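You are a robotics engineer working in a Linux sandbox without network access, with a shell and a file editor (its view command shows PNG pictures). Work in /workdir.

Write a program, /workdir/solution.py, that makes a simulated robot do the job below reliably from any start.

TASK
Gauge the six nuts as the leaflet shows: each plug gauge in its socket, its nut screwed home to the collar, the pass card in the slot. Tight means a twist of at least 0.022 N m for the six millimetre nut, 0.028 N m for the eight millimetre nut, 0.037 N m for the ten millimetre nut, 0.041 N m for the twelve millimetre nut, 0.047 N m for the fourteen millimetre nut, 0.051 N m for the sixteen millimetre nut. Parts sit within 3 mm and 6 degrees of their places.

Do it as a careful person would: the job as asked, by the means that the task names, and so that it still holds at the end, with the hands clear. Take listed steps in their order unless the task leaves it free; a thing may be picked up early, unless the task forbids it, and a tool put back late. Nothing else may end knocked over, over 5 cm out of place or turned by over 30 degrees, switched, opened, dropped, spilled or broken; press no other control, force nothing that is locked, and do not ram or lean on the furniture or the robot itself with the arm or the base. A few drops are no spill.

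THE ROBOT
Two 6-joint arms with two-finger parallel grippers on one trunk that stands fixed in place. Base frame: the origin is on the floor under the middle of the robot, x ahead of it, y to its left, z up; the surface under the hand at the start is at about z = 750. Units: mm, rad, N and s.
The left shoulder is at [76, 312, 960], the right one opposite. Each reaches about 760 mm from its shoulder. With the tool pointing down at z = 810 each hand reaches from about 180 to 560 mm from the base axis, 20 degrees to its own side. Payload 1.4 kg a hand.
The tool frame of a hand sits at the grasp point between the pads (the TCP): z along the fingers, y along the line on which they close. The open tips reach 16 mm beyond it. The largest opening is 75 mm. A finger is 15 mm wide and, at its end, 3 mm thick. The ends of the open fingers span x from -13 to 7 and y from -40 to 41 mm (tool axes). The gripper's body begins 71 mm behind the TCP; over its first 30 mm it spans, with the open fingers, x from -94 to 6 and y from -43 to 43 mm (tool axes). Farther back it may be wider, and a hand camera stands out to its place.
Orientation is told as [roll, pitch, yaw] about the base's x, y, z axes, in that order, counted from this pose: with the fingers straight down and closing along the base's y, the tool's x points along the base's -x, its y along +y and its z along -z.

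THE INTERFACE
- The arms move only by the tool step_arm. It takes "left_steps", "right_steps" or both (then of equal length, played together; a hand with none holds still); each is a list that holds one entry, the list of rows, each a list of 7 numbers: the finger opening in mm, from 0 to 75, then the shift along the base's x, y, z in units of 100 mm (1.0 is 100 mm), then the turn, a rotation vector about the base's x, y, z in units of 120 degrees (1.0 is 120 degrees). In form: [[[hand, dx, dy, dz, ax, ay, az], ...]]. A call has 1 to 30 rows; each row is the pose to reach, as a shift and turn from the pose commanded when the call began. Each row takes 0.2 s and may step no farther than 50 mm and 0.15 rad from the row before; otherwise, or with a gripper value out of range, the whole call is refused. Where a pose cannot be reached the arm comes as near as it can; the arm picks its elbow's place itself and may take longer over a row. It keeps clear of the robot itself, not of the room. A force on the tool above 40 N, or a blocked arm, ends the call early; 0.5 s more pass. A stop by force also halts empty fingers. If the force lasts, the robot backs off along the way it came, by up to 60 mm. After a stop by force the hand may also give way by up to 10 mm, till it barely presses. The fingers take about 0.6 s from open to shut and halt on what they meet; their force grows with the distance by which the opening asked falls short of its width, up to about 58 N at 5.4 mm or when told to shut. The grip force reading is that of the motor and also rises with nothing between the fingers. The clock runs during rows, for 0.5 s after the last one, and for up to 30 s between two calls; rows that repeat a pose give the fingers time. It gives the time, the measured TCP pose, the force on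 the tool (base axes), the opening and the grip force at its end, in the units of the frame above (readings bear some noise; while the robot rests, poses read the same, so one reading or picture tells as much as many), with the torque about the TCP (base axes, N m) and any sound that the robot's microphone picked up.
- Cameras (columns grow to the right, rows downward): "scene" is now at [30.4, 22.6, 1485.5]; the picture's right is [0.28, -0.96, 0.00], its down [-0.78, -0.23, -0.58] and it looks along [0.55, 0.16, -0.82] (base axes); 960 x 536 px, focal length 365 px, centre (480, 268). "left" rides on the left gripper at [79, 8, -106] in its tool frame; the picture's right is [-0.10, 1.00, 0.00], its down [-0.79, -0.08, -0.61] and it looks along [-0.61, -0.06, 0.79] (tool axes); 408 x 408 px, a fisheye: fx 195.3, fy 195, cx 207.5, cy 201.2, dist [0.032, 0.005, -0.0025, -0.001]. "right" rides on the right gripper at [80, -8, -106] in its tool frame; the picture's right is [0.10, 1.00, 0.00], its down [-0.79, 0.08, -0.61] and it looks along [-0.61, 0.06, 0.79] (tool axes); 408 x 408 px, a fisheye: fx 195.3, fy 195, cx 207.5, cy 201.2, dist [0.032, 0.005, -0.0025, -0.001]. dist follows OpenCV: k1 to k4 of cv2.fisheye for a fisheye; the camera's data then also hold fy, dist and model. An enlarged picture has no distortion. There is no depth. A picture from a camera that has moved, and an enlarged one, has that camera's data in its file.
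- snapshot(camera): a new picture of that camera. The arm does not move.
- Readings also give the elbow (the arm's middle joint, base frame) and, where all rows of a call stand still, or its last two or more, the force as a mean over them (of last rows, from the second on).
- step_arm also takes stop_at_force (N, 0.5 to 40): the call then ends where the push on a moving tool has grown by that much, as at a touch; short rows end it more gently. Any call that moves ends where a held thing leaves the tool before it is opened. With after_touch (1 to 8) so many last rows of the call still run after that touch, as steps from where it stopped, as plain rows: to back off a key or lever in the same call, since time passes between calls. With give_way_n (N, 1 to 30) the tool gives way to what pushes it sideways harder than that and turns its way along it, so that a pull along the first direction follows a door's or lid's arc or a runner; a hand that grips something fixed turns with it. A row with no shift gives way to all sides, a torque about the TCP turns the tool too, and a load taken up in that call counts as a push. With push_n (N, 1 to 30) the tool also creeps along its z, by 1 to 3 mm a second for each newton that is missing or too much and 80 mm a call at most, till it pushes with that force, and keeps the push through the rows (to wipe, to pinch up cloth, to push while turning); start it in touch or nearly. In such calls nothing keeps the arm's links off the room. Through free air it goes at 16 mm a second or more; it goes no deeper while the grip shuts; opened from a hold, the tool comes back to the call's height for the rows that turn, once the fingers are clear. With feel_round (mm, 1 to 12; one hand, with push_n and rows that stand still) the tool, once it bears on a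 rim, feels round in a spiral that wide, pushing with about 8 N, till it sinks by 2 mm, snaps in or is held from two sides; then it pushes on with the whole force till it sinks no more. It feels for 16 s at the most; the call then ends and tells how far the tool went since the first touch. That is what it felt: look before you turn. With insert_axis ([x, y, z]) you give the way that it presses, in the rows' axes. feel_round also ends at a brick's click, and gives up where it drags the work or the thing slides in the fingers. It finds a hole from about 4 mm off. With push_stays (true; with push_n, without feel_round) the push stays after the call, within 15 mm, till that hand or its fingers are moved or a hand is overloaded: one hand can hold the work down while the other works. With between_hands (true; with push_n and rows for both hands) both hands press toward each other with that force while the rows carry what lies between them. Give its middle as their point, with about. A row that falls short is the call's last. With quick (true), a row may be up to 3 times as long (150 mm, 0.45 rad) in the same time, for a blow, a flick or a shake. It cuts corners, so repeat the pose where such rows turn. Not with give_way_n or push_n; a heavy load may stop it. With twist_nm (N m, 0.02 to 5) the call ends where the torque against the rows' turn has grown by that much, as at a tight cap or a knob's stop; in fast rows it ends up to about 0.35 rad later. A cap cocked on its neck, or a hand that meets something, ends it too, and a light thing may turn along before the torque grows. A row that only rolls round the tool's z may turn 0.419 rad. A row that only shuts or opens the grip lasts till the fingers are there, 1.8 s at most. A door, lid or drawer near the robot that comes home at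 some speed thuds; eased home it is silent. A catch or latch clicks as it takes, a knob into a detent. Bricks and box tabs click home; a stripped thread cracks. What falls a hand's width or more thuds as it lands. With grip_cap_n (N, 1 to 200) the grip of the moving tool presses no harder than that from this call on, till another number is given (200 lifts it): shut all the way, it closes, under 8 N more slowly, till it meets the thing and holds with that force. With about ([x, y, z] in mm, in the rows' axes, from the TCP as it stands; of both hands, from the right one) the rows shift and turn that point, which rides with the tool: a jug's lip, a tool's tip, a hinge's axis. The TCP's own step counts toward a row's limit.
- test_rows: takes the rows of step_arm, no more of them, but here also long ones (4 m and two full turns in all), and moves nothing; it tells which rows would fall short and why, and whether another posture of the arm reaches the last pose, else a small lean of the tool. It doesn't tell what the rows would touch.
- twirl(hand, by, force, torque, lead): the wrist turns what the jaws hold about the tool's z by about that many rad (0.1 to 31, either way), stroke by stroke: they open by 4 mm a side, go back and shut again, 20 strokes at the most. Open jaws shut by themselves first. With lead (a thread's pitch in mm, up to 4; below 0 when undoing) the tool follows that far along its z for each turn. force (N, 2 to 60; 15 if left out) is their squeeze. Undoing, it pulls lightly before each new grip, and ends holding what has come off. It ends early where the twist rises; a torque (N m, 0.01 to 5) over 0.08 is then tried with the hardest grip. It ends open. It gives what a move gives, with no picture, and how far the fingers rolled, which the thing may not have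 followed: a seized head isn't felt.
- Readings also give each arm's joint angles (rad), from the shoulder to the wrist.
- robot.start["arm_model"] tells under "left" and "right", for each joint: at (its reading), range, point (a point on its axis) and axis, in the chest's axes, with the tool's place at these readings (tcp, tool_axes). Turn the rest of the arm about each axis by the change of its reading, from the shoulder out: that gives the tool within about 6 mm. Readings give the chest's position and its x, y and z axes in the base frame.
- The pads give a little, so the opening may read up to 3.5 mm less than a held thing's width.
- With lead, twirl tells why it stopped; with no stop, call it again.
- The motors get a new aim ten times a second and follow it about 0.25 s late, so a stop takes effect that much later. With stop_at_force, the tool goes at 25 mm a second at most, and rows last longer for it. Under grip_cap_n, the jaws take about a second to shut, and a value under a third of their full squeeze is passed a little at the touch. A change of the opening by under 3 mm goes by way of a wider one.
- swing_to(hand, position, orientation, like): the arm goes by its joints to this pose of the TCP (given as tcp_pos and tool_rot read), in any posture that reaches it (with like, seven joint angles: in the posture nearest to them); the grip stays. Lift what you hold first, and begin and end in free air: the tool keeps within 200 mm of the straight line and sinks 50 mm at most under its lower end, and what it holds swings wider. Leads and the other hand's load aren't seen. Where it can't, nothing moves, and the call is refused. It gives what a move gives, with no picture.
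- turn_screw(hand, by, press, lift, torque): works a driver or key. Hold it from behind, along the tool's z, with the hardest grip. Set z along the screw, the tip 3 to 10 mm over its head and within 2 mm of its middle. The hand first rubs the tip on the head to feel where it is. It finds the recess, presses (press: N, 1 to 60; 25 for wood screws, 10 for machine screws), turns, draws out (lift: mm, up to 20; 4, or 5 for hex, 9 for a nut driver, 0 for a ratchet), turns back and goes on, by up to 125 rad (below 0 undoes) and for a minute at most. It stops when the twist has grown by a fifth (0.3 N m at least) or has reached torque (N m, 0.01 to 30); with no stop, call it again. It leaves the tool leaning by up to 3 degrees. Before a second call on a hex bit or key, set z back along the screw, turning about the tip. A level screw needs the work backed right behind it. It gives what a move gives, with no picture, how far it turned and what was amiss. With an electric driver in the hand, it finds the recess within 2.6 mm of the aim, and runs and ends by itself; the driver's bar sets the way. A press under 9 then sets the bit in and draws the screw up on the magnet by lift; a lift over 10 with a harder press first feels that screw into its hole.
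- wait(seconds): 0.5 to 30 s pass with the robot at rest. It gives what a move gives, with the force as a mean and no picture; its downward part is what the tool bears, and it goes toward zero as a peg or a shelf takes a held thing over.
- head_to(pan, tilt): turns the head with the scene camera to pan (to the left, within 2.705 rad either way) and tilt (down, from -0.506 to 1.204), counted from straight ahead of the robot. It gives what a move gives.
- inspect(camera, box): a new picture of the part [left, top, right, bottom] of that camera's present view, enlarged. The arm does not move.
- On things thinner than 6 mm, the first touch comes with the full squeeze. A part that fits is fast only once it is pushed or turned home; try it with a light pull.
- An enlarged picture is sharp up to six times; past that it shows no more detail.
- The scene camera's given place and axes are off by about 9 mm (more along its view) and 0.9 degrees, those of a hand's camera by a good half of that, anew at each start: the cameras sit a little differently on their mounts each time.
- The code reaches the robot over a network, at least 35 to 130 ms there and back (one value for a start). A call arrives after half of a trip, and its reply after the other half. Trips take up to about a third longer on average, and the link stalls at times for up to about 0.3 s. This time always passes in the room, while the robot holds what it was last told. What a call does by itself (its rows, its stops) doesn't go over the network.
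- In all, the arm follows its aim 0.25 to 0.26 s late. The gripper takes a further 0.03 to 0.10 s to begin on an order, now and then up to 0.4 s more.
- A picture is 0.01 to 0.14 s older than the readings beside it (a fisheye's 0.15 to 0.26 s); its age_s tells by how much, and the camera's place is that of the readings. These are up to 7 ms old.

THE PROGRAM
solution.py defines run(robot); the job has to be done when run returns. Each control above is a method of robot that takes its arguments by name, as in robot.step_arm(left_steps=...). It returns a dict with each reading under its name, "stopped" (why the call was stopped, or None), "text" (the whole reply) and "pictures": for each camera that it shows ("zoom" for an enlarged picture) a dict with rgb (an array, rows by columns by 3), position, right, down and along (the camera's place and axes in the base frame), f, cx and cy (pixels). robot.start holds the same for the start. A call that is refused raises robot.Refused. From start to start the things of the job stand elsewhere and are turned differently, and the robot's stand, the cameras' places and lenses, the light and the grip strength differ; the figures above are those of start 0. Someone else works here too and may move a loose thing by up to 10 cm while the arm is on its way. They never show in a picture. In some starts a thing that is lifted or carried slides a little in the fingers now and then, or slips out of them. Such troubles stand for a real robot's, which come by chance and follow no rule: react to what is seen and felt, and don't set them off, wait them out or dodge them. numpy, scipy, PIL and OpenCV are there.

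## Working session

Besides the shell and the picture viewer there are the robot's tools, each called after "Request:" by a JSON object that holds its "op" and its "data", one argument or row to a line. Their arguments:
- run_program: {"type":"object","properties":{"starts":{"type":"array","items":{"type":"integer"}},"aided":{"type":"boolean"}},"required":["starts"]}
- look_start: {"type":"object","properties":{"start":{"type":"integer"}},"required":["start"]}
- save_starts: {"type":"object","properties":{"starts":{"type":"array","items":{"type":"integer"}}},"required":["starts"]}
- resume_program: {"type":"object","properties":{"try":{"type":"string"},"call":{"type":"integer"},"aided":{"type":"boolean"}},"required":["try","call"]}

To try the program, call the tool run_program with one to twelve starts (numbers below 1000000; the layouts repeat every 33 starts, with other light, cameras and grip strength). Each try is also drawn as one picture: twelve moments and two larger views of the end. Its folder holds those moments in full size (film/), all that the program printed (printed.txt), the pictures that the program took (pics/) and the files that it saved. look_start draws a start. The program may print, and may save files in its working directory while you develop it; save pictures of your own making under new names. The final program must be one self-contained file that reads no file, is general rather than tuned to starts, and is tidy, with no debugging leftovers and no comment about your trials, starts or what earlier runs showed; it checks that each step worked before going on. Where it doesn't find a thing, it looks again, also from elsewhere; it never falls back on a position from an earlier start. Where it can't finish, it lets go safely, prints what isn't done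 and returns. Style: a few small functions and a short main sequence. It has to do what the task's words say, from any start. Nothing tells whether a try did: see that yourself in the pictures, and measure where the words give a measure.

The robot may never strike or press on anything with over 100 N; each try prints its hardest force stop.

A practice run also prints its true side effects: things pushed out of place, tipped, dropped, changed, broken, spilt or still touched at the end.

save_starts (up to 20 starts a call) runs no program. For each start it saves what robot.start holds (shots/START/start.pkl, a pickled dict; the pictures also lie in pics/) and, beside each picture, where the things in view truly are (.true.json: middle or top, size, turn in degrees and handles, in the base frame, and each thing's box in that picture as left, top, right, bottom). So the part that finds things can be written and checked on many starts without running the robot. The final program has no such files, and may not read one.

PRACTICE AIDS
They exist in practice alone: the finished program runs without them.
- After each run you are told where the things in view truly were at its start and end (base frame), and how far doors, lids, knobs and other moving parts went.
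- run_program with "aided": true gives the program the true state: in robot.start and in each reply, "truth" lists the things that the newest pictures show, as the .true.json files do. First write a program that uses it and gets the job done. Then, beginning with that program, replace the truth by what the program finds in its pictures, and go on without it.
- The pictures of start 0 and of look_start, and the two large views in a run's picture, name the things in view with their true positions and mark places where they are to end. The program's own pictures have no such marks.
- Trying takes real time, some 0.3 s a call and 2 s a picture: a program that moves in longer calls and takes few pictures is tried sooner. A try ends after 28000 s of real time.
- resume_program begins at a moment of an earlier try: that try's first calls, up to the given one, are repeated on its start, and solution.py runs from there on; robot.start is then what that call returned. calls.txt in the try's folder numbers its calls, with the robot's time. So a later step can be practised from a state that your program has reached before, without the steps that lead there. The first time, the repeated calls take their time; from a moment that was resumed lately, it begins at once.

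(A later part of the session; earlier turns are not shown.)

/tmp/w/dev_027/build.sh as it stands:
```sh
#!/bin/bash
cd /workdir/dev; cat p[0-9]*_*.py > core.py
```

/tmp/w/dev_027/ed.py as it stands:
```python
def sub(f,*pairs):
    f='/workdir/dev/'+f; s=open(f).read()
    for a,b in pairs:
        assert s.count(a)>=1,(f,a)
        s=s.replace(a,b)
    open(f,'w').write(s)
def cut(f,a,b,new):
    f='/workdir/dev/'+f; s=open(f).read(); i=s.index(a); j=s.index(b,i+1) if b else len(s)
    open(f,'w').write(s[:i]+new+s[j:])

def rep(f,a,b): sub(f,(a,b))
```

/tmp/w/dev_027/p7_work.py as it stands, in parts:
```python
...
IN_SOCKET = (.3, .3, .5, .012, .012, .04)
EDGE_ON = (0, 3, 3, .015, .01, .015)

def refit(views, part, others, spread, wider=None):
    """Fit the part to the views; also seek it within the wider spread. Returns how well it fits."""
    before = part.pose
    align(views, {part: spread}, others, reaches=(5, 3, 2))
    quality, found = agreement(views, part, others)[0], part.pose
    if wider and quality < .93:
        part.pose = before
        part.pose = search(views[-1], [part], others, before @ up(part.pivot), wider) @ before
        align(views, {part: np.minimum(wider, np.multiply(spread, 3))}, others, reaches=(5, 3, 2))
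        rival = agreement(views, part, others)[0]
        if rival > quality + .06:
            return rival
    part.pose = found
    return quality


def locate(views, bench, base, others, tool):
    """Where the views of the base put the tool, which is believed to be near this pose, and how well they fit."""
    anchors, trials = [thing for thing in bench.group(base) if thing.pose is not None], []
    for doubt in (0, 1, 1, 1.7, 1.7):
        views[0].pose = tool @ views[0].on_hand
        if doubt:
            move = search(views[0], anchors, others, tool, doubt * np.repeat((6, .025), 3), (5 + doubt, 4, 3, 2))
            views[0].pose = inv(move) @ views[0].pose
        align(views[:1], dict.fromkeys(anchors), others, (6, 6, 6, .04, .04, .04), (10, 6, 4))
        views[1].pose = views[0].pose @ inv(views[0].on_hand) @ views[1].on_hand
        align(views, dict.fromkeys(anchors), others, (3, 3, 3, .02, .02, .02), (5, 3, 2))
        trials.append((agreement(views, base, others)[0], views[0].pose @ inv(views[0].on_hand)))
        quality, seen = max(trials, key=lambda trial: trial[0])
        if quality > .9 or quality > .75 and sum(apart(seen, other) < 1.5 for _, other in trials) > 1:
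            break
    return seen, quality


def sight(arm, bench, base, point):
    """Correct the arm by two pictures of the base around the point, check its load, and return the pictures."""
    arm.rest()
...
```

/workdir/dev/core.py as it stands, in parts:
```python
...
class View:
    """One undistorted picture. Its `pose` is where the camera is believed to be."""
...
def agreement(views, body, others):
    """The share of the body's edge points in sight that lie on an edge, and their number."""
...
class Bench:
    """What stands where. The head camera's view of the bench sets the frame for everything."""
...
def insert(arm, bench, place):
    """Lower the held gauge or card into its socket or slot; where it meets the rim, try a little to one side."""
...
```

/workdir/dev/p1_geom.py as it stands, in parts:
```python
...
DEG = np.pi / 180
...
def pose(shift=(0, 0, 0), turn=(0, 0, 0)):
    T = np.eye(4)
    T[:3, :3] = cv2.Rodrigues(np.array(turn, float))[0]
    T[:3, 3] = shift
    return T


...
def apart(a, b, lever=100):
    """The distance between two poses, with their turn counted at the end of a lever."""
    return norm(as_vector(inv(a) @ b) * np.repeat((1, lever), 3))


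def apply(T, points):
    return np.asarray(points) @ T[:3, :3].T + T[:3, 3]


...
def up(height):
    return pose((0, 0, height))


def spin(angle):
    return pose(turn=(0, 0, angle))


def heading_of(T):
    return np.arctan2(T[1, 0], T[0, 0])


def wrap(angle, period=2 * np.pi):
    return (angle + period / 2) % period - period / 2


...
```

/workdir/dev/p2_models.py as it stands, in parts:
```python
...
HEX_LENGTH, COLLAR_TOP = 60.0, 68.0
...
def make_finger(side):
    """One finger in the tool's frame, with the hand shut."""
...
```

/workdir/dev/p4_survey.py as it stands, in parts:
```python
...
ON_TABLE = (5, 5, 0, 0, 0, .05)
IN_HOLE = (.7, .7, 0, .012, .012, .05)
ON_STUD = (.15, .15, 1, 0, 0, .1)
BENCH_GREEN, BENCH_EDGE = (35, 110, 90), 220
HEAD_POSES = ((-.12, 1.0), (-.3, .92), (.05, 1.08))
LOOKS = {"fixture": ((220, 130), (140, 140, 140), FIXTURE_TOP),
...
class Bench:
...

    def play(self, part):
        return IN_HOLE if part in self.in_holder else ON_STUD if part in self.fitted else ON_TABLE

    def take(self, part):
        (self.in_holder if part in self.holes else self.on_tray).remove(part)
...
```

```bash
cat > /tmp/w/st1.py <<'E'
import sys,os,pickle,glob,time; sys.path.insert(0,'/workdir/dev')
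from tools import *
cv2.setNumThreads(1)
B=Bench(None); BY={t.name:t for t in B.things}; FING=[make_finger(1),make_finger(-1)]
def load(d):
    V=[View(p) for p in d['pics']]
    for v,p in zip(V,d['snap'][0]): v.pose=p
    f=iter(FING); others=[]
    for name,p in d['snap'][1]:
        t=next(f) if name=='finger' else BY[name]; t.pose=p; others.append(t)
    nut=BY[d['name']]; return V,B.gauges[nut.size],nut,others
def hh(g,p): r=inv(g.pose)@p; return r[2,3]-68, wrap(heading_of(r),60*DEG)/DEG
if __name__=='__main__':
  for f in sorted(glob.glob('/tmp/w/stud_*.pkl')):
    data,rivals=pickle.load(open(f,'rb'))
    for r in rivals:
        if r[5]>r[3]+.03: print(f[-6:-4],r[0],r[1],'stud' if r[2] else 'held','%.2f/%d -> %.2f/%d'%r[3:7],r[7].round(1),'ACC' if r[5]>r[3]+.06 else '')
E
cd /tmp/w; cat c1.txt | tail -1; python3 st1.py
```

```text
27 1582 1583 64
23 51 M16 gauge held 0.88/133 -> 0.93/135 [ 1.9 -0.5 -0.4  0.3 -1.6 -0.3] 
23 380 M12 nut held 0.88/170 -> 0.92/170 [-2.2 -0.6  0.5 -0.1  0.7  0. ] 
23 402 M12 nut held 0.64/170 -> 0.93/170 [0.4 0.7 1.  0.1 2.1 0. ] ACC
23 492 M12 nut stud 0.67/228 -> 0.90/230 [ 0.3 -0.1 -0.1  0.   0.  29.7] ACC
23 534 M12 nut stud 0.77/198 -> 0.83/228 [  0.4  -0.   -0.2   0.   -0.  -46. ] ACC
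23 590 M14 nut held 0.93/156 -> 0.98/160 [-2.4 -0.8  0.4 -0.3  1.5 -0. ] 
23 618 M14 nut stud 0.63/196 -> 0.83/196 [ 0.5 -0.1  0.9 -0.   0.  -0.1] ACC
23 729 M14 nut stud 0.64/220 -> 0.88/222 [ 0.5 -0.  -0.4 -0.  -0.  24.8] ACC
23 795 M16 nut held 0.73/135 -> 0.93/127 [ 1.5  0.9  0.3  0.   2.  -0.1] ACC
23 802 M16 nut stud 0.65/189 -> 0.82/178 [ 0.6  0.   1.4 -0.   0.   0.2] ACC
23 932 M16 nut stud 0.82/196 -> 0.85/196 [ 0.4 -0.1 -0.2  0.  -0.   1.7] 
23 984 M6 nut held 0.68/142 -> 0.92/146 [-0.1  0.4  0.7 -0.3  0.9  0.2] ACC
23 1128 M6 nut stud 0.75/204 -> 0.94/204 [ 0.5  0.1 -0.4  0.  -0.  22.1] ACC
23 1136 M6 nut stud 0.79/204 -> 0.97/204 [ 0.2  0.2 -0.1 -0.  -0.  37.9] ACC
23 1327 M8 nut stud 0.68/204 -> 0.94/204 [  0.4   0.   -0.2   0.    0.  -30.3] ACC
23 1347 M8 nut stud 0.73/204 -> 0.98/204 [-0.1  0.1  0.4 -0.   0.  20.9] ACC
23 1355 M8 nut stud 0.79/204 -> 0.98/204 [  0.4   0.1  -0.3  -0.    0.  -33.1] ACC
23 1412 M10 nut held 0.64/148 -> 0.95/144 [ 1.   0.6  0.6 -0.1  2.6 -0. ] ACC
23 1469 M10 nut stud 0.70/226 -> 0.95/228 [  0.3   0.2  -0.2   0.   -0.  -28.2] ACC
23 1497 M10 nut stud 0.72/222 -> 0.95/226 [  0.5   0.1   0.1  -0.    0.  -39.4] ACC
23 1543 M10 nut stud 0.68/222 -> 0.92/226 [ 0.3  0.  -0.2  0.   0.  23. ] ACC
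23 1550 M10 nut stud 0.85/222 -> 0.92/226 [  0.2  -0.    0.1  -0.   -0.  -46.3] ACC
24 103 M14 gauge held 0.91/148 -> 0.94/149 [ 0.3  0.4 -0.   0.5 -0.9  0.1] 
24 380 M12 nut held 0.81/156 -> 0.90/154 [ 0.7 -0.2  0.2  0.   2.9 -0.1] ACC
24 388 M12 nut stud 0.64/220 -> 0.83/220 [ 0.5 -0.2  1.1 -0.   0.   0.4] ACC
24 495 M12 nut stud 0.71/224 -> 0.92/222 [ 0.5 -0.2 -0.3  0.  -0.  15.2] ACC
24 502 M12 nut stud 0.78/224 -> 0.92/224 [ 0.6 -0.1 -0.1 -0.  -0.  10.6] ACC
24 564 M14 nut held 0.76/148 -> 0.90/143 [ 0.6  0.   0.1  0.1  2.9 -0. ] ACC
24 571 M14 nut stud 0.64/220 -> 0.82/197 [ 0.7 -0.2  1.4 -0.  -0.   0.4] ACC
24 619 M14 nut stud 0.72/220 -> 0.76/200 [ 0.5 -0.2 -0.3 -0.  -0.   0.2] 
24 647 M14 nut stud 0.76/198 -> 0.80/220 [ 0.6 -0.2 -0.7  0.   0.   0.2] 
24 669 M14 nut stud 0.60/220 -> 0.82/222 [ 0.7 -0.2 -0.3 -0.  -0.  14.8] ACC
24 685 M14 nut stud 0.55/220 -> 0.82/220 [ 0.7 -0.2 -0.  -0.   0.  23.9] ACC
24 693 M14 nut stud 0.60/220 -> 0.79/222 [ 0.3 -0.2  0.3  0.  -0.  11.4] ACC
24 729 M16 nut held 0.63/128 -> 0.95/138 [ 0.7 -0.3 -2.4 -0.1 -0.4 -0.1] ACC
24 762 M16 nut stud 0.73/147 -> 0.94/128 [ 0.3  0.2  1.6  0.  -0.  -0. ] ACC
24 859 M16 nut stud 0.68/196 -> 0.89/222 [ 0.4 -0.1 -0.   0.   0.  14.8] ACC
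24 889 M16 nut stud 0.58/220 -> 0.84/222 [ 0.5 -0.1 -0.2 -0.  -0.  12.3] ACC
24 1071 M6 nut stud 0.70/204 -> 0.90/204 [ 0.8 -0.  -0.7 -0.  -0.  22.5] ACC
24 1079 M6 nut stud 0.68/204 -> 0.90/204 [ 0.2  0.  -0.3  0.   0.  25.9] ACC
24 1308 M8 nut stud 0.80/204 -> 0.84/182 [  0.3   0.1   0.1  -0.   -0.  -57. ] 
24 1329 M8 nut stud 0.77/204 -> 1.00/204 [ -0.    0.   -0.1  -0.   -0.  -34. ] ACC
24 1337 M8 nut stud 0.75/204 -> 1.00/204 [  0.2   0.1  -0.2  -0.   -0.  -35.3] ACC
24 1389 M10 nut held 0.70/162 -> 0.88/164 [-0.9  0.1  0.5 -0.2  4.  -0.2] ACC
24 1514 M10 nut stud 0.68/220 -> 0.94/226 [  0.3  -0.1  -0.3   0.   -0.  -35.9] ACC
24 1522 M10 nut stud 0.82/220 -> 0.94/222 [  0.4   0.   -0.   -0.    0.  -47.5] ACC
25 309 M6 gauge held 0.84/162 -> 0.88/173 [-1.6  1.   1.4  0.1 -1.4 -0.2] 
25 415 M12 nut stud 0.86/176 -> 0.89/174 [ 0.5 -0.1  0.3 -0.   0.   0.1] 
25 490 M12 nut stud 0.66/226 -> 0.86/222 [ 0.7 -0.1 -0.1  0.   0.  27.9] ACC
25 518 M12 nut stud 0.85/220 -> 0.88/212 [ 0.8 -0.1 -0.3 -0.   0.   0.2] 
25 532 M12 nut stud 0.62/224 -> 0.85/224 [ 0.6 -0.1 -0.5  0.  -0.  14.3] ACC
25 540 M12 nut stud 0.75/226 -> 0.92/224 [ 0.4  0.1 -0.   0.  -0.  22.3] ACC
25 654 M14 nut stud 0.63/196 -> 0.93/222 [  0.4  -0.2   0.2   0.    0.  -35.8] ACC
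25 724 M14 nut stud 0.70/196 -> 0.89/224 [ 0.6 -0.1 -0.2  0.  -0.   9. ] ACC
25 731 M14 nut stud 0.64/220 -> 0.88/224 [ 0.6 -0.1 -0.1 -0.   0.   9.4] ACC
25 791 M16 nut held 0.70/150 -> 0.91/145 [ 0.  -0.6  0.1  0.   3.4 -0.1] ACC
25 798 M16 nut stud 0.64/220 -> 0.84/220 [0.6 0.2 1.1 0.  0.  0.7] ACC
25 874 M16 nut stud 0.63/196 -> 0.86/222 [  0.4   0.    0.1   0.    0.  -37.7] ACC
25 902 M16 nut stud 0.80/220 -> 0.85/220 [ 0.5  0.2 -0.3 -0.  -0.  -0. ] 
25 912 M16 nut stud 0.56/220 -> 0.88/222 [  0.4  -0.1  -0.3  -0.    0.  -35.8] ACC
25 1087 M6 nut stud 0.77/204 -> 0.93/204 [ 0.2  0.1  0.2  0.  -0.  22. ] ACC
25 1130 M6 nut stud 0.71/204 -> 0.91/204 [ 0.5  0.  -0.  -0.   0.  22.5] ACC
25 1137 M6 nut stud 0.79/204 -> 0.90/204 [ 0.1  0.   0.2  0.  -0.  20.7] ACC
25 1176 M8 nut held 0.41/156 -> 0.63/156 [-1.   0.2  1.8 -0.5 -0.1 -0.1] ACC
25 1210 M8 nut stud 0.73/224 -> 0.92/222 [  0.4   0.3  -0.7   0.    0.  -27.6] ACC
25 1285 M8 nut stud 0.89/222 -> 0.93/222 [ -0.2   0.    0.2  -0.   -0.  -56.8] 
25 1329 M8 nut stud 0.65/204 -> 0.84/204 [  0.3   0.   -0.3   0.   -0.  -35.5] ACC
25 1339 M8 nut stud 0.69/204 -> 0.88/204 [  0.4  -0.    0.   -0.   -0.  -37. ] ACC
25 1404 M10 nut stud 0.60/220 -> 0.86/222 [ 0.6  0.3  0.9 -0.   0.   1.2] ACC
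25 1486 M10 nut stud 0.87/222 -> 0.91/222 [ 0.5 -0.1 -0.3  0.   0.   1. ] 
25 1526 M10 nut stud 0.69/226 -> 0.92/228 [ 0.2  0.  -0.2  0.  -0.  25.6] ACC
25 1535 M10 nut stud 0.83/226 -> 0.94/226 [ 0.3 -0.  -0.   0.  -0.  11.8] ACC
25 1546 M10 nut stud 0.92/222 -> 0.95/222 [ 0.1 -0.1  0.1  0.  -0.   2.8] 
26 212 M10 gauge held 0.85/135 -> 0.95/133 [ 2.9 -0.1 -1.   0.3 -0.5 -0.1] ACC
26 264 M8 gauge held 0.89/149 -> 0.95/147 [ 3.6  0.  -1.1  0.3 -0.1 -0.1] 
26 483 M12 nut stud 0.71/226 -> 0.91/226 [-0.  -0.3 -0.1 -0.  -0.  18. ] ACC
26 505 M12 nut stud 0.70/226 -> 0.91/224 [ 0.7 -0.2  0.1  0.  -0.  14.5] ACC
26 519 M12 nut stud 0.84/222 -> 0.87/222 [ 0.3 -0.2 -0.2 -0.   0.  -0.5] 
26 532 M12 nut stud 0.79/226 -> 0.91/224 [ 0.8 -0.1 -0.4 -0.  -0.  14.3] ACC
26 539 M12 nut stud 0.75/226 -> 0.92/226 [ 0.3 -0.   0.1  0.   0.  15. ] ACC
26 552 M12 nut stud 0.87/222 -> 0.90/222 [ 0.2 -0.6 -0.1  0.   0.   1.3] 
26 611 M14 nut stud 0.56/196 -> 0.86/196 [ 0.5 -0.1  0.8 -0.  -0.   0.7] ACC
26 662 M14 nut stud 0.66/216 -> 0.91/216 [ 0.6  0.3  0.2 -0.   0.  30.5] ACC
26 807 M16 nut held 0.80/132 -> 0.92/120 [ 1.7  0.5 -0.1 -0.1  3.5 -0.1] ACC
26 814 M16 nut stud 0.64/179 -> 0.87/171 [ 0.3 -0.2  1.5  0.   0.  -0.1] ACC
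26 931 M16 nut stud 0.75/220 -> 0.79/220 [  0.5  -0.2  -0.4   0.    0.  -49.6] 
26 939 M16 nut stud 0.72/220 -> 0.78/220 [  0.3  -0.2  -0.1   0.    0.  -48.5] 
26 947 M16 nut stud 0.81/196 -> 0.84/196 [ 0.5 -0.2 -0.1  0.   0.   2.4] 
26 1141 M6 nut stud 0.79/204 -> 0.91/204 [ -0.1   0.1   0.3   0.    0.  -24.1] ACC
26 1288 M8 nut stud 0.72/222 -> 0.93/228 [  0.1   0.   -0.1  -0.    0.  -15.8] ACC
26 1310 M8 nut stud 0.74/222 -> 0.87/228 [  0.1   0.1   0.5   0.    0.  -17.1] ACC
26 1340 M8 nut stud 0.70/204 -> 0.90/204 [  0.4  -0.   -0.3  -0.    0.  -36.1] ACC
26 1349 M8 nut stud 0.75/204 -> 0.95/204 [ 0.7 -0.  -0.2 -0.  -0.  20.4] ACC
26 1418 M10 nut stud 0.68/220 -> 0.89/198 [ 0.3 -0.1  1.  -0.   0.   0.2] ACC
26 1495 M10 nut stud 0.66/226 -> 0.91/228 [ 0.2 -0.1 -0.4 -0.  -0.  23.1] ACC
26 1541 M10 nut stud 0.76/226 -> 0.95/226 [ 0.5 -0.1 -0.2 -0.   0.  39.2] ACC
26 1549 M10 nut stud 0.76/226 -> 0.94/226 [ 0.5 -0.   0.   0.   0.  38.8] ACC
26 1586 pass card held 0.72/114 -> 0.94/116 [ 2.3 -0.1 -6.8  0.4  0.9 -0.2] ACC
27 159 M12 gauge held 0.55/141 -> 0.88/178 [  2.9   0.4 -15.8  -0.1  -1.3  -0.1] ACC
27 419 M12 nut stud 0.68/198 -> 0.90/198 [ 0.5 -0.2  1.1 -0.  -0.  -0.1] ACC
27 522 M12 nut stud 0.69/200 -> 0.90/228 [  0.2  -0.1   0.1   0.   -0.  -41.8] ACC
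27 542 M12 nut stud 0.68/198 -> 0.89/228 [ 0.2 -0.   0.1 -0.  -0.  15.1] ACC
27 614 M14 nut stud 0.83/196 -> 0.86/196 [ 0.7 -0.3  0.5  0.   0.  -0.3] 
27 729 M14 nut stud 0.79/220 -> 0.87/220 [ 0.6 -0.  -0.4  0.   0.   9.6] ACC
27 737 M14 nut stud 0.76/220 -> 0.87/224 [ 0.5 -0.1  0.   0.  -0.  12. ] ACC
27 754 M14 nut stud 0.87/196 -> 0.92/196 [ 0.5  0.1 -0.1  0.  -0.   1.1] 
27 801 M16 nut held 0.76/127 -> 0.91/128 [ 1.5 -0.6 -1.  -0.1  4.3 -0.1] ACC
27 808 M16 nut stud 0.59/183 -> 0.85/173 [ 0.4 -0.1  2.  -0.  -0.   0.3] ACC
27 918 M16 nut stud 0.70/220 -> 0.80/220 [ 0.7 -0.  -0.4 -0.  -0.   9.9] ACC
27 926 M16 nut stud 0.65/220 -> 0.81/224 [ 0.5  0.   0.  -0.  -0.  12.3] ACC
27 1043 M6 nut stud 0.71/228 -> 0.96/230 [ 0.  -0.   0.2  0.  -0.  28.8] ACC
27 1071 M6 nut stud 0.67/222 -> 0.88/228 [  0.1  -0.1   0.2  -0.   -0.  -16.2] ACC
27 1118 M6 nut stud 0.64/204 -> 0.86/204 [  0.1  -0.1  -0.2   0.    0.  -39.2] ACC
27 1126 M6 nut stud 0.67/204 -> 0.85/204 [  0.4   0.   -0.3   0.    0.  -23.1] ACC
27 1166 M8 nut held 0.67/162 -> 0.84/166 [ 0.4  0.4 -1.7 -0.  -0.3  0.3] ACC
27 1194 M8 nut stud 0.80/226 -> 0.88/226 [ 0.2 -0.1  1.1  0.  -0.  -1.2] ACC
27 1291 M8 nut stud 0.82/204 -> 0.93/204 [-0.1 -0.   0.2  0.   0.  15.2] ACC
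27 1317 M8 nut stud 0.64/204 -> 0.95/204 [  0.2   0.1  -0.1  -0.   -0.  -33.7] ACC
27 1325 M8 nut stud 0.59/182 -> 0.94/204 [  0.2   0.    0.   -0.    0.  -35.3] ACC
27 1383 M10 nut held 0.85/162 -> 0.98/162 [-1.1 -0.5  0.5 -0.   3.8  0.2] ACC
27 1465 M10 nut stud 0.64/200 -> 0.93/226 [  0.1   0.1   0.    0.   -0.  -33.7] ACC
27 1513 M10 nut stud 0.62/198 -> 0.92/226 [  0.4   0.   -0.1   0.    0.  -36. ] ACC
27 1520 M10 nut stud 0.64/222 -> 0.93/226 [  0.3   0.1   0.1  -0.   -0.  -42.6] ACC
28 95 M14 gauge held 0.88/121 -> 0.93/121 [ 1.5  0.  -0.8  0.8 -0.4 -0.1] 
28 448 M12 nut stud 0.86/198 -> 0.89/198 [  0.4  -0.5   0.1  -0.    0.  -59.5] 
28 476 M12 nut stud 0.58/222 -> 0.88/228 [  0.1  -0.4  -0.1  -0.   -0.  -35.4] ACC
28 514 M12 nut stud 0.73/226 -> 0.88/228 [ 0.6 -0.2 -0.4 -0.  -0.  14.4] ACC
28 637 M14 nut stud 0.88/222 -> 0.91/222 [ 0.5 -0.1 -0.3 -0.   0.   0.2] 
28 708 M14 nut stud 0.68/198 -> 0.85/222 [ 0.4 -0.1 -0.1 -0.  -0.  11.2] ACC
28 765 M16 nut held 0.87/137 -> 0.92/134 [ 1.8 -0.4 -1.1 -0.1  1.9 -0.3] 
28 826 M16 nut stud 0.54/196 -> 0.77/222 [  0.4  -0.2  -0.2  -0.    0.  -36.8] ACC
28 878 M16 nut stud 0.61/196 -> 0.82/222 [  0.7  -0.1  -0.1   0.    0.  -35.9] ACC
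28 901 M16 nut stud 0.77/196 -> 0.85/220 [ 0.3 -0.  -0.1 -0.   0.  11.7] ACC
28 913 M16 nut stud 0.85/220 -> 0.89/220 [ 0.7 -0.  -0.1 -0.  -0.   2.8] 
28 959 M6 nut held 0.66/128 -> 0.88/146 [-1.8  0.9 -0.1 -0.1 -0.   0.2] ACC
28 965 M6 nut held 0.78/150 -> 0.96/144 [ 0.3 -0.3  0.9 -0.2  0.9 -0. ] ACC
28 995 M6 nut stud 0.65/220 -> 0.92/220 [-0.1 -0.1 -2.1  0.  -0.   0.3] ACC
28 1126 M6 nut stud 0.69/204 -> 0.86/204 [ 0.1  0.  -0.  -0.   0.  22.2] ACC
28 1134 M6 nut stud 0.72/204 -> 0.92/204 [ 0.4  0.1 -0.3  0.   0.  37.3] ACC
28 1347 M8 nut stud 0.56/204 -> 0.93/204 [ 0.5  0.1 -0.1  0.   0.  38.3] ACC
28 1456 M10 nut stud 0.67/224 -> 0.92/222 [  0.4   0.1  -0.4   0.   -0.  -30.4] ACC
28 1526 M10 nut stud 0.71/224 -> 0.95/224 [  0.5   0.1  -0.4  -0.   -0.  -35.5] ACC
29 504 M12 nut stud 0.77/224 -> 0.94/222 [ 0.6  0.  -0.5 -0.   0.  14.3] ACC
29 588 M14 nut held 0.85/114 -> 0.91/110 [ 2.4  0.1 -0.9 -0.1  1.1 -0.1] 
29 620 M14 nut stud 0.69/176 -> 0.93/161 [ 0.5 -0.   1.2 -0.   0.  -1.4] ACC
29 732 M14 nut stud 0.70/220 -> 0.88/224 [  0.2  -0.2  -0.1   0.    0.  -51.5] ACC
29 740 M14 nut stud 0.67/196 -> 0.91/224 [ 0.4 -0.1 -0.1 -0.   0.  11.6] ACC
29 853 M16 nut stud 0.89/149 -> 0.93/149 [ 0.4 -0.2 -0.3 -0.  -0.  -1.1] 
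29 881 M16 nut stud 0.64/198 -> 0.85/228 [ 0.4 -0.  -0.1  0.   0.  23. ] ACC
29 901 M16 nut stud 0.64/222 -> 0.85/226 [ 0.5  0.   0.4 -0.  -0.  12.2] ACC
29 907 M16 nut stud 0.64/198 -> 0.86/226 [ 0.5  0.   0.   0.   0.  13.6] ACC
29 936 M16 nut stud 0.73/222 -> 0.83/226 [ 0.3  0.  -0.   0.  -0.  12.1] ACC
29 968 M6 nut held 0.80/172 -> 0.96/174 [-1.7 -0.2  1.7  0.2 -0.  -0.2] ACC
29 1126 M6 nut stud 0.67/204 -> 0.89/204 [  0.3   0.1  -0.3   0.    0.  -25. ] ACC
29 1134 M6 nut stud 0.66/204 -> 0.86/204 [ 0.   0.2 -0.   0.   0.  36. ] ACC
29 1194 M8 nut held 0.89/148 -> 0.96/160 [-2.4 -0.2  1.6 -0.3  0.8 -0.1] ACC
29 1320 M8 nut stud 0.84/204 -> 0.94/204 [ 0.3  0.   0.2  0.  -0.  29. ] ACC
29 1363 M8 nut stud 0.73/204 -> 0.94/204 [ 0.2  0.1  0.3 -0.  -0.  26. ] ACC
29 1370 M8 nut stud 0.68/204 -> 0.93/204 [ 0.1  0.1  0.1  0.   0.  36.7] ACC
29 1438 M10 nut stud 0.64/220 -> 0.89/220 [ 0.5 -0.   0.8 -0.  -0.  -0.9] ACC
29 1555 M10 nut stud 0.71/224 -> 0.91/222 [ 0.4 -0.  -0.2 -0.  -0.  22.8] ACC
29 1602 pass card held 0.85/95 -> 0.92/95 [ 0.9 -0.1  0.6  0.1 -2.9  0.4] ACC
30 99 M14 gauge held 0.87/117 -> 0.91/117 [ 0.   0.3 -0.  -0.1 -1.3  0. ] 
30 254 M8 gauge held 0.71/121 -> 0.97/166 [ 1.8  0.  -9.6  0.  -2.   0. ] ACC
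30 411 M12 nut stud 0.83/202 -> 0.87/202 [-0.2 -0.4  0.3  0.   0.  -0.2] 
30 507 M12 nut stud 0.61/230 -> 0.77/230 [ 0.5 -0.  -0.2  0.  -0.  14.4] ACC
30 558 M14 nut held 0.85/124 -> 0.90/125 [ 3.7  0.2 -1.3  0.1 -0.3 -0.2] 
30 663 M14 nut stud 0.54/232 -> 0.80/178 [  0.    0.    8.8  -0.    0.  -30.4] ACC
30 691 M14 nut stud 0.23/226 -> 0.87/230 [ 0.5  0.1 -8.1 -0.   0.  24.4] ACC
30 707 M14 nut stud 0.74/230 -> 0.77/230 [ 0.6 -0.1 -0.1 -0.   0.  11.5] 
30 716 M14 nut stud 0.75/226 -> 0.78/226 [ 0.5  0.  -0.  -0.  -0.   1.9] 
30 740 M16 nut held 0.62/119 -> 0.96/157 [ 1.1 -0.1 -2.4 -0.2 -0.8  0. ] ACC
30 745 M16 nut held 0.86/116 -> 0.90/118 [ 0.9  0.1 -0.2 -0.6  1.6  0. ] 
30 773 M16 nut stud 0.67/186 -> 0.88/176 [ 0.5  0.1  1.2  0.  -0.  -0.1] ACC
30 791 M16 nut stud 0.75/184 -> 0.86/177 [ 0.5 -0.   0.5  0.  -0.  -0.3] ACC
30 819 M16 nut stud 0.65/200 -> 0.81/228 [  0.1  -0.3   0.1   0.    0.  -46.1] ACC
30 847 M16 nut stud 0.64/200 -> 0.86/228 [ 0.4  0.   0.2  0.   0.  19.8] ACC
30 890 M16 nut stud 0.81/224 -> 0.88/224 [ 0.6 -0.2 -0.3  0.   0.   8.7] ACC
30 1097 M6 nut stud 0.73/204 -> 0.95/204 [ 0.4  0.  -0.4  0.  -0.  19.2] ACC
30 1105 M6 nut stud 0.71/204 -> 0.93/204 [ 0.2  0.1 -0.2  0.   0.  24. ] ACC
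30 1312 M8 nut stud 0.67/204 -> 0.89/204 [ 0.5  0.1 -0.3 -0.   0.  23.4] ACC
30 1320 M8 nut stud 0.69/204 -> 0.90/204 [  0.3   0.1   0.1  -0.    0.  -33.3] ACC
30 1383 M10 nut held 0.90/168 -> 0.94/170 [-1.   0.1 -0.  -0.2  1.2  0.2] 
30 1466 M10 nut stud 0.67/220 -> 0.92/226 [  0.4   0.1   0.   -0.   -0.  -38.3] ACC
30 1512 M10 nut stud 0.69/226 -> 0.93/226 [ 0.5  0.1 -0.3  0.   0.  24. ] ACC
30 1519 M10 nut stud 0.73/200 -> 0.96/226 [  0.3   0.    0.    0.    0.  -42.7] ACC
30 1554 pass card held 0.54/142 -> 0.88/162 [-0.   1.7 -2.2  0.5 -1.9  2.5] ACC
31 205 M10 gauge held 0.84/158 -> 0.89/156 [ 1.5  0.7  0.2  0.3 -1.4 -0.1] 
31 210 M10 gauge held 0.81/154 -> 0.90/155 [ 2.9 -0.1 -0.3  0.1 -0.5 -0.1] ACC
31 377 M12 nut held 0.82/170 -> 0.88/170 [ 0.3 -0.4  0.5  0.1  2.5  0.1] ACC
31 382 M12 nut held 0.85/127 -> 0.94/121 [ 5.8  1.3 -2.  -0.3  1.6  0. ] ACC
31 400 M12 nut held 0.62/130 -> 0.84/172 [-4.8 -0.5  0.9  0.1 -1.2 -0.1] ACC
31 432 M12 nut stud 0.81/202 -> 0.84/202 [ 0.  -0.6  0.   0.   0.  -0.4] 
31 488 M12 nut stud 0.79/202 -> 0.85/202 [ 0.4 -0.2 -0.2  0.   0.   0.4] 
31 510 M12 nut stud 0.83/202 -> 0.88/198 [ 0.8 -0.2 -0.3  0.  -0.   0.8] 
31 524 M12 nut stud 0.65/228 -> 0.84/230 [  0.4  -0.   -0.2   0.    0.  -46.1] ACC
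31 571 M14 nut held 0.77/119 -> 0.84/117 [ 2.6  0.4 -1.5  0.1 -1.3 -0. ] ACC
31 594 M14 nut held 0.77/118 -> 0.82/120 [-0.9  0.2  0.7  0.1  3.2  0.1] 
31 601 M14 nut stud 0.62/224 -> 0.73/224 [ 0.3  0.1  1.7 -0.  -0.  -0.2] ACC
31 648 M14 nut stud 0.54/217 -> 0.78/218 [  0.5  -0.1  -0.    0.    0.  -38.8] ACC
31 713 M14 nut stud 0.70/202 -> 0.84/202 [  0.5   0.1  -0.3  -0.   -0.  -50.5] ACC
31 721 M14 nut stud 0.76/202 -> 0.84/226 [  0.4   0.1   0.1   0.   -0.  -49.1] ACC
31 734 M14 nut stud 0.81/224 -> 0.84/224 [ 0.1  0.6 -0.1 -0.   0.   2.7] 
31 758 M16 nut held 0.86/121 -> 0.90/121 [ 2.1  0.1 -0.5 -0.1 -0.6 -0.2] 
31 875 M16 nut stud 0.60/182 -> 0.81/212 [  0.3  -0.1  -0.3  -0.   -0.  -44.4] ACC
31 895 M16 nut stud 0.79/224 -> 0.83/224 [0.6 0.1 0.3 0.  0.  0.3] 
31 916 M16 nut stud 0.81/198 -> 0.87/198 [ 0.4 -0.2 -0.3 -0.   0.   8.4] 
31 924 M16 nut stud 0.57/198 -> 0.84/222 [ 0.4 -0.1 -0.1 -0.   0.  11.8] ACC
31 1108 M6 nut stud 0.84/204 -> 0.95/204 [ 0.3  0.  -0.5 -0.  -0.  21.6] ACC
31 1116 M6 nut stud 0.74/204 -> 0.94/204 [ 0.2  0.1 -0.1  0.   0.  25. ] ACC
31 1181 M8 nut stud 0.72/222 -> 0.90/222 [ 0.1  0.2  1.1 -0.  -0.  -0.7] ACC
31 1298 M8 nut stud 0.72/204 -> 0.98/204 [ 0.3  0.1 -0.3 -0.  -0.  21.3] ACC
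31 1372 M10 nut stud 0.62/220 -> 0.88/220 [ 0.4  0.2  0.9 -0.  -0.  -0.3] ACC
31 1447 M10 nut stud 0.71/220 -> 0.93/224 [  0.4  -0.   -0.4   0.   -0.  -35.8] ACC
31 1491 M10 nut stud 0.72/226 -> 0.93/224 [  0.7   0.   -0.5  -0.    0.  -36.3] ACC
31 1498 M10 nut stud 0.70/220 -> 0.91/226 [  0.2  -0.    0.2  -0.   -0.  -43.5] ACC
31 1526 pass card held 0.81/96 -> 0.91/90 [ 1.7  0.1 -0.2  0.1 -1.1 -0. ] ACC
32 444 M12 nut stud 0.89/198 -> 0.93/196 [ 0.4 -0.3 -0.2 -0.  -0.  -1.1] 
32 512 M12 nut stud 0.73/224 -> 0.87/222 [ 0.4 -0.  -0.3  0.  -0.  14.7] ACC
32 519 M12 nut stud 0.76/224 -> 0.85/216 [ 0.9 -0.  -0.3  0.  -0.  10.7] ACC
32 660 M14 nut stud 0.55/220 -> 0.83/222 [ 0.5 -0.  -0.3  0.   0.  20. ] ACC
32 682 M14 nut stud 0.81/196 -> 0.85/198 [0.5 0.  0.2 0.  0.  0.4] 
32 702 M14 nut stud 0.70/220 -> 0.91/222 [ 0.6 -0.1 -0.3 -0.  -0.  10.9] ACC
32 709 M14 nut stud 0.71/224 -> 0.90/224 [ 0.3 -0.1  0.1 -0.   0.   9.5] ACC
32 750 M16 nut held 0.68/111 -> 0.97/146 [ 1.3 -0.8 -2.7 -0.2 -0.6  0. ] ACC
32 784 M16 nut stud 0.78/172 -> 0.89/190 [ 0.2 -0.1  1.2  0.  -0.  -0.1] ACC
32 877 M16 nut stud 0.82/200 -> 0.86/200 [ 0.6 -0.1 -0.   0.  -0.   0.4] 
32 970 M6 nut stud 0.83/236 -> 0.88/236 [ 0.1 -0.   0.6  0.   0.   0.4] 
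32 1107 M6 nut stud 0.81/204 -> 0.93/204 [ 0.6  0.1 -0.4  0.  -0.  37.9] ACC
32 1115 M6 nut stud 0.80/204 -> 0.92/204 [ 0.1  0.1 -0.1  0.   0.  36.4] ACC
32 1316 M8 nut stud 0.64/204 -> 0.92/204 [ 0.3  0.1 -0.  -0.  -0.  23.3] ACC
32 1323 M8 nut stud 0.69/204 -> 0.92/204 [ 0.3  0.1  0.1  0.   0.  28.5] ACC
32 1350 M10 nut held 0.51/178 -> 0.90/182 [ 0.8 -0.1 -2.7  0.2  0.7  0.1] ACC
32 1432 M10 nut stud 0.77/222 -> 0.88/226 [  0.2   0.   -0.1   0.    0.  -44.4] ACC
32 1460 M10 nut stud 0.76/220 -> 0.84/224 [  0.2  -0.    0.3  -0.    0.  -44.3] ACC
32 1512 M10 nut stud 0.74/226 -> 0.94/226 [ 0.4  0.1 -0.1  0.  -0.  23.9] ACC
32 1559 pass card held 0.30/88 -> 0.94/84 [ 3.1 -1.1 -0.9 -0.  -1.5  0.1] ACC
47 367 M12 nut held 0.81/172 -> 0.86/176 [ 3.6  0.1 -0.9 -0.3  2.3 -0.1] 
47 391 M12 nut held 0.89/174 -> 0.96/178 [ 1.3 -0.  -0.4  0.2  3.7  0.2] ACC
47 399 M12 nut stud 0.79/228 -> 0.84/221 [ 0.  -0.1  7.7  0.  -0.   0.2] 
47 517 M12 nut stud 0.72/228 -> 0.93/228 [ 0.4 -0.1 -0.2 -0.   0.  15.2] ACC
47 567 M14 nut held 0.80/122 -> 0.83/122 [ 0.5  0.1 -0.2 -0.1  2.3 -0. ] 
47 586 M14 nut held 0.80/154 -> 0.85/161 [-0.8  0.3 -0.1 -0.5  2.6  0.2] 
47 644 M14 nut stud 0.81/213 -> 0.85/213 [ 0.4 -0.2 -0.2  0.   0.   0.7] 
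47 672 M14 nut stud 0.79/224 -> 0.84/224 [ 0.3 -0.1 -0.2  0.  -0.   0.1] 
47 690 M14 nut stud 0.58/202 -> 0.83/230 [ 0.2  0.   0.2  0.  -0.  18.7] ACC
47 696 M14 nut stud 0.87/224 -> 0.90/224 [ 0.5 -0.1  0.1  0.   0.  -0.1] 
47 717 M14 nut stud 0.69/228 -> 0.82/228 [ 0.5 -0.2 -0.2  0.   0.   9.1] ACC
47 725 M14 nut stud 0.68/228 -> 0.82/228 [ 0.6 -0.1 -0.1 -0.   0.  11.7] ACC
47 840 M16 nut stud 0.86/125 -> 0.93/150 [ 0.7 -0.1 -0.4 -0.  -0.  -0.5] ACC
47 868 M16 nut stud 0.81/200 -> 0.84/200 [ 0.5  0.   0.1 -0.  -0.   0.2] 
47 913 M16 nut stud 0.74/224 -> 0.83/228 [ 0.6 -0.  -0.   0.  -0.  11.9] ACC
47 990 M6 nut stud 0.76/226 -> 0.81/226 [-0.3 -0.   0.8 -0.  -0.  59.6] 
47 1115 M6 nut stud 0.78/204 -> 0.93/204 [ 0.3  0.1 -0.4  0.   0.  20.8] ACC
47 1123 M6 nut stud 0.68/204 -> 0.90/204 [ 0.   0.1 -0.1 -0.  -0.  25.3] ACC
47 1196 M8 nut stud 0.71/222 -> 0.91/222 [ 0.2 -0.   1.3  0.   0.  -0.8] ACC
47 1218 M8 nut stud 0.66/222 -> 0.95/222 [ 0.3 -0.   0.7  0.   0.   0.3] ACC
47 1324 M8 nut stud 0.68/204 -> 0.93/204 [ 0.3  0.   0.1  0.  -0.  28.9] ACC
47 1332 M8 nut stud 0.74/204 -> 0.95/204 [ 0.3 -0.3 -0.  -0.   0.  23. ] ACC
47 1370 M10 nut held 0.56/160 -> 0.99/156 [1.4 0.1 0.7 0.  0.5 0.2] ACC
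47 1402 M10 nut stud 0.73/220 -> 0.86/220 [ 0.6 -0.1  0.8  0.  -0.  -0.1] ACC
47 1517 M10 nut stud 0.69/226 -> 0.95/226 [  0.2  -0.   -0.2  -0.   -0.  -38.3] ACC
47 1524 M10 nut stud 0.85/220 -> 0.95/220 [  0.3  -0.1  -0.   -0.   -0.  -47.8] ACC
50 273 M8 gauge held 0.85/131 -> 0.95/128 [ 2.3 -0.2 -0.5  0.4 -0.9  0.2] ACC
50 390 M12 nut held 0.82/172 -> 0.94/174 [-2.6 -0.2  0.2 -0.4  3.1  0.1] ACC
50 417 M12 nut held 0.91/174 -> 0.96/168 [ 2.2  0.5 -0.2  0.2  0.4  0.1] 
50 481 M12 nut stud 0.59/232 -> 0.83/232 [ 0.4 -0.3 -0.   0.  -0.  15.1] ACC
50 551 M12 nut stud 0.62/232 -> 0.74/232 [ 0.5  0.2 -0.2 -0.   0.  15.2] ACC
50 594 M14 nut held 0.74/162 -> 0.79/168 [-1.6 -0.4  0.4  0.3  3.7 -0. ] 
50 634 M14 nut stud 0.72/202 -> 0.78/202 [ 0.6 -0.1  0.1  0.  -0.   0.2] 
50 741 M14 nut stud 0.63/226 -> 0.71/230 [ 0.2  0.  -0.1  0.  -0.   9.3] ACC
50 749 M14 nut stud 0.51/230 -> 0.56/232 [ 0.6 -0.1 -1.2 -0.   0.  11.7] 
50 794 M16 nut held 0.76/119 -> 0.81/115 [ 1.6  0.4 -1.5 -0.1 -2.8 -0.1] 
50 823 M16 nut stud 0.81/157 -> 0.85/158 [ 0.5  0.   0.2 -0.  -0.   0.8] 
50 870 M16 nut stud 0.76/202 -> 0.81/202 [ 0.6 -0.1 -0.1 -0.   0.   0.7] 
50 941 M16 nut stud 0.61/224 -> 0.74/228 [ 0.4 -0.1 -0.   0.   0.  11.7] ACC
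50 1013 M6 nut stud 0.83/224 -> 0.88/224 [ 0.1  0.3 -0.4 -0.   0.   3. ] 
50 1113 M6 nut stud 0.71/204 -> 0.92/204 [ 0.3 -0.1  0.1  0.  -0.  26.9] ACC
50 1146 M6 nut stud 0.65/204 -> 0.86/204 [-0.   0.1 -0.4 -0.   0.  34.6] ACC
50 1154 M6 nut stud 0.81/204 -> 0.89/204 [ 0.   0.  -0.1 -0.  -0.  24. ] ACC
50 1338 M8 nut stud 0.79/204 -> 0.93/204 [  0.2   0.2  -0.1   0.    0.  -37.8] ACC
50 1525 M10 nut stud 0.56/222 -> 0.86/226 [  0.3  -0.1  -0.3   0.    0.  -36.3] ACC
50 1532 M10 nut stud 0.59/198 -> 0.86/226 [  0.4  -0.1  -0.1   0.   -0.  -45.1] ACC
```

```bash
cd /workdir/dev; python3 - <<'E'
from ed import *
sub('p7_work.py',('''        rival = agreement(views, part, others)[0]
        if rival > quality + .06:
            return rival
    part.pose = found
    return quality
''','''        rival = agreement(views, part, others)[0]
        if rival > quality + .045 + .008 * apart(before @ up(part.pivot), part.pose @ up(part.pivot), 0):
            return rival
    part.pose = found
    return quality


def refit_standing(views, bench, part, others):
    """Fit a part where it stands. A fitted nut may be at any height of its stud. Returns how well it fits."""
    if part not in bench.fitted:
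        return refit(views, part, others, IN_HOLE if part in bench.in_holder else ON_TABLE)
    gauge, heading, trials = bench.gauges[part.size], heading_of(part.pose), []
    refit(views, gauge, others, IN_SOCKET)
    for height in np.linspace(COLLAR_TOP + .5, gauge.length - 1, 4):
        part.pose = gauge.pose @ up(height) @ spin(heading - heading_of(gauge.pose))
        refit(views, part, others, ON_STUD, ALONG_STUD)
        quality, count = agreement(views, part, others)
        if COLLAR_TOP - 1.5 < height_on(gauge, part) < gauge.length + 1:
            trials.append(((quality - .5) * count, quality, part.pose))
    _, quality, found = max(trials, key=lambda trial: trial[0], default=(0, 0, part.pose))
    part.pose = found @ spin(wrap(heading_of(found) - heading, np.pi / 3) + heading - heading_of(found))
    return quality


def height_on(gauge, nut):
    return apply(inv(gauge.pose), nut.pose[:3, 3])[2]
'''),('''EDGE_ON = ''','''ON_STUD = (.15, .15, 1, 0, 0, .1)
ALONG_STUD = (.2, .2, 1.2, 0, 0, .3)
EDGE_ON = '''))
sub('p4_survey.py',('''ON_STUD = (.15, .15, 1, 0, 0, .1)
''',''),('''    def play(self, part):
        return IN_HOLE if part in self.in_holder else ON_STUD if part in self.fitted else ON_TABLE

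''',''))
E
./build.sh; cat > /tmp/w/st2.py <<'E'
from st1 import *
B.fitted=list(B.nuts.values()); B.in_holder=[]
res=[]
for s in sys.argv[1:]:
    data,_=pickle.load(open(f'/tmp/w/stud_{s}.pkl','rb'))
    for d in data:
        V,g,nut,others=load(d); old=hh(g,d['pose']); t=time.time()
        q=refit_standing(V,B,nut,others); new=hh(g,nut.pose); t=time.time()-t
        res.append((int(s),d['n'],nut.size,d['wide'],d['q'],q,old[0],new[0],wrap((heading_of(nut.pose)-heading_of(d['pose'])),60*DEG)/DEG,t))
pickle.dump(np.array(res),open(f'/tmp/w/st2_{sys.argv[1]}.pkl','wb'))
E
cd /tmp/w; export OMP_NUM_THREADS=1 OPENBLAS_NUM_THREADS=1; python3 st2.py 30 23 24 25 26 27 & python3 st2.py 31 28 29 32 47 50; wait; echo done
```

```text
done
```

```bash
cd /workdir/dev; ls -la; cat build.sh; cat ed.py; wc -l p*.py; diff <(cat /workdir/solution.py) /workdir/runs/029_start309/solution.py && echo same
```

```text
total 47732
drwxr-xr-x 3 agent agent     4096 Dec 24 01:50 .
drwxr-xr-x 7 agent agent     4096 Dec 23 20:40 ..
drwxr-xr-x 2 agent agent     4096 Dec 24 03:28 __pycache__
-rw-r--r-- 1 agent agent     3973 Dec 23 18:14 arm0.py
-rwxr-xr-x 1 agent agent       56 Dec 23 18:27 build.sh
-rw-r--r-- 1 agent agent    65156 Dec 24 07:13 core.py
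-rw-r--r-- 1 agent agent     2622 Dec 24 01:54 dev.py
-rw-r--r-- 1 agent agent 48495314 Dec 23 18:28 dims.pkl
-rw-r--r-- 1 agent agent     1250 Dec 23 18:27 dims.py
-rw-r--r-- 1 agent agent     2573 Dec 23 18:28 dims2.py
-rw-r--r-- 1 agent agent      348 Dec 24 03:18 ed.py
-rw-r--r-- 1 agent agent     1985 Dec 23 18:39 fing0.py
-rw-r--r-- 1 agent agent     3692 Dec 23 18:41 fing1.py
-rw-r--r-- 1 agent agent     1587 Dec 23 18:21 fix0.py
-rw-r--r-- 1 agent agent    72265 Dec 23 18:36 fix6.pkl
-rw-r--r-- 1 agent agent     1052 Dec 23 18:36 fix6.py
-rw-r--r-- 1 agent agent      952 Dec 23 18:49 fric0.py
-rw-r--r-- 1 agent agent      841 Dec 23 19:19 fric1.py
-rw-r--r-- 1 agent agent      252 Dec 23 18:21 g.pkl
-rw-r--r-- 1 agent agent     4956 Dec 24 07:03 hooks.py
-rw-r--r-- 1 agent agent      999 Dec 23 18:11 kin0.py
-rw-r--r-- 1 agent agent     2551 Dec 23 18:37 kin1.py
-rw-r--r-- 1 agent agent     1549 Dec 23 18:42 kin2.py
-rw-r--r-- 1 agent agent      881 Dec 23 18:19 mont.py
-rw-r--r-- 1 agent agent      482 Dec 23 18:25 ortho0.py
-rw-r--r-- 1 agent agent     2049 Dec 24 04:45 p1_geom.py
-rw-r--r-- 1 agent agent     6405 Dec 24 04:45 p2_models.py
-rw-r--r-- 1 agent agent     8071 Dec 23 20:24 p3_vision.py
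-rw-r--r-- 1 agent agent    11752 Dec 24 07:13 p4_survey.py
-rw-r--r-- 1 agent agent    10350 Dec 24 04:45 p5_arm.py
-rw-r--r-- 1 agent agent     4949 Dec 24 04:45 p6_plan.py
-rw-r--r-- 1 agent agent    10860 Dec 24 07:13 p7_work.py
-rw-r--r-- 1 agent agent     5520 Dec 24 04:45 p8_nuts.py
-rw-r--r-- 1 agent agent     5200 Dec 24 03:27 p9_main.py
-rw-r--r-- 1 agent agent      616 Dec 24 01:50 pack.py
-rw-r--r-- 1 agent agent     1241 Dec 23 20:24 t_cal.py
-rw-r--r-- 1 agent agent      898 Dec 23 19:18 t_card.py
-rw-r--r-- 1 agent agent      292 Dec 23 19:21 t_lay.py
-rw-r--r-- 1 agent agent     1186 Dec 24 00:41 t_mc.py
-rw-r--r-- 1 agent agent      342 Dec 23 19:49 t_pic.py
-rw-r--r-- 1 agent agent     1170 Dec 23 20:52 t_plan.py
-rw-r--r-- 1 agent agent      778 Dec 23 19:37 t_rest.py
-rw-r--r-- 1 agent agent     1227 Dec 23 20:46 t_sur.py
-rw-r--r-- 1 agent agent      650 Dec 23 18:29 t_wide.py
-rw-r--r-- 1 agent agent     1393 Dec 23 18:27 tools.py
-rw-r--r-- 1 agent agent      722 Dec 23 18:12 util.py
-rw-r--r-- 1 agent agent     5850 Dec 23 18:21 vis0.py
-rw-r--r-- 1 agent agent      542 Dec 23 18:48 vm.py
#!/bin/bash
cd /workdir/dev; cat p[0-9]*_*.py > core.py
def sub(f,*pairs):
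    f='/workdir/dev/'+f; s=open(f).read()
    for a,b in pairs:
        assert s.count(a)>=1,(f,a)
        s=s.replace(a,b)
    open(f,'w').write(s)
def cut(f,a,b,new):
    f='/workdir/dev/'+f; s=open(f).read(); i=s.index(a); j=s.index(b,i+1) if b else len(s)
    open(f,'w').write(s[:i]+new+s[j:])

def rep(f,a,b): sub(f,(a,b))
   75 p1_geom.py
  140 p2_models.py
  150 p3_vision.py
  223 p4_survey.py
  210 p5_arm.py
  109 p6_plan.py
  253 p7_work.py
  127 p8_nuts.py
  125 p9_main.py
   14 pack.py
 1426 total
same
```

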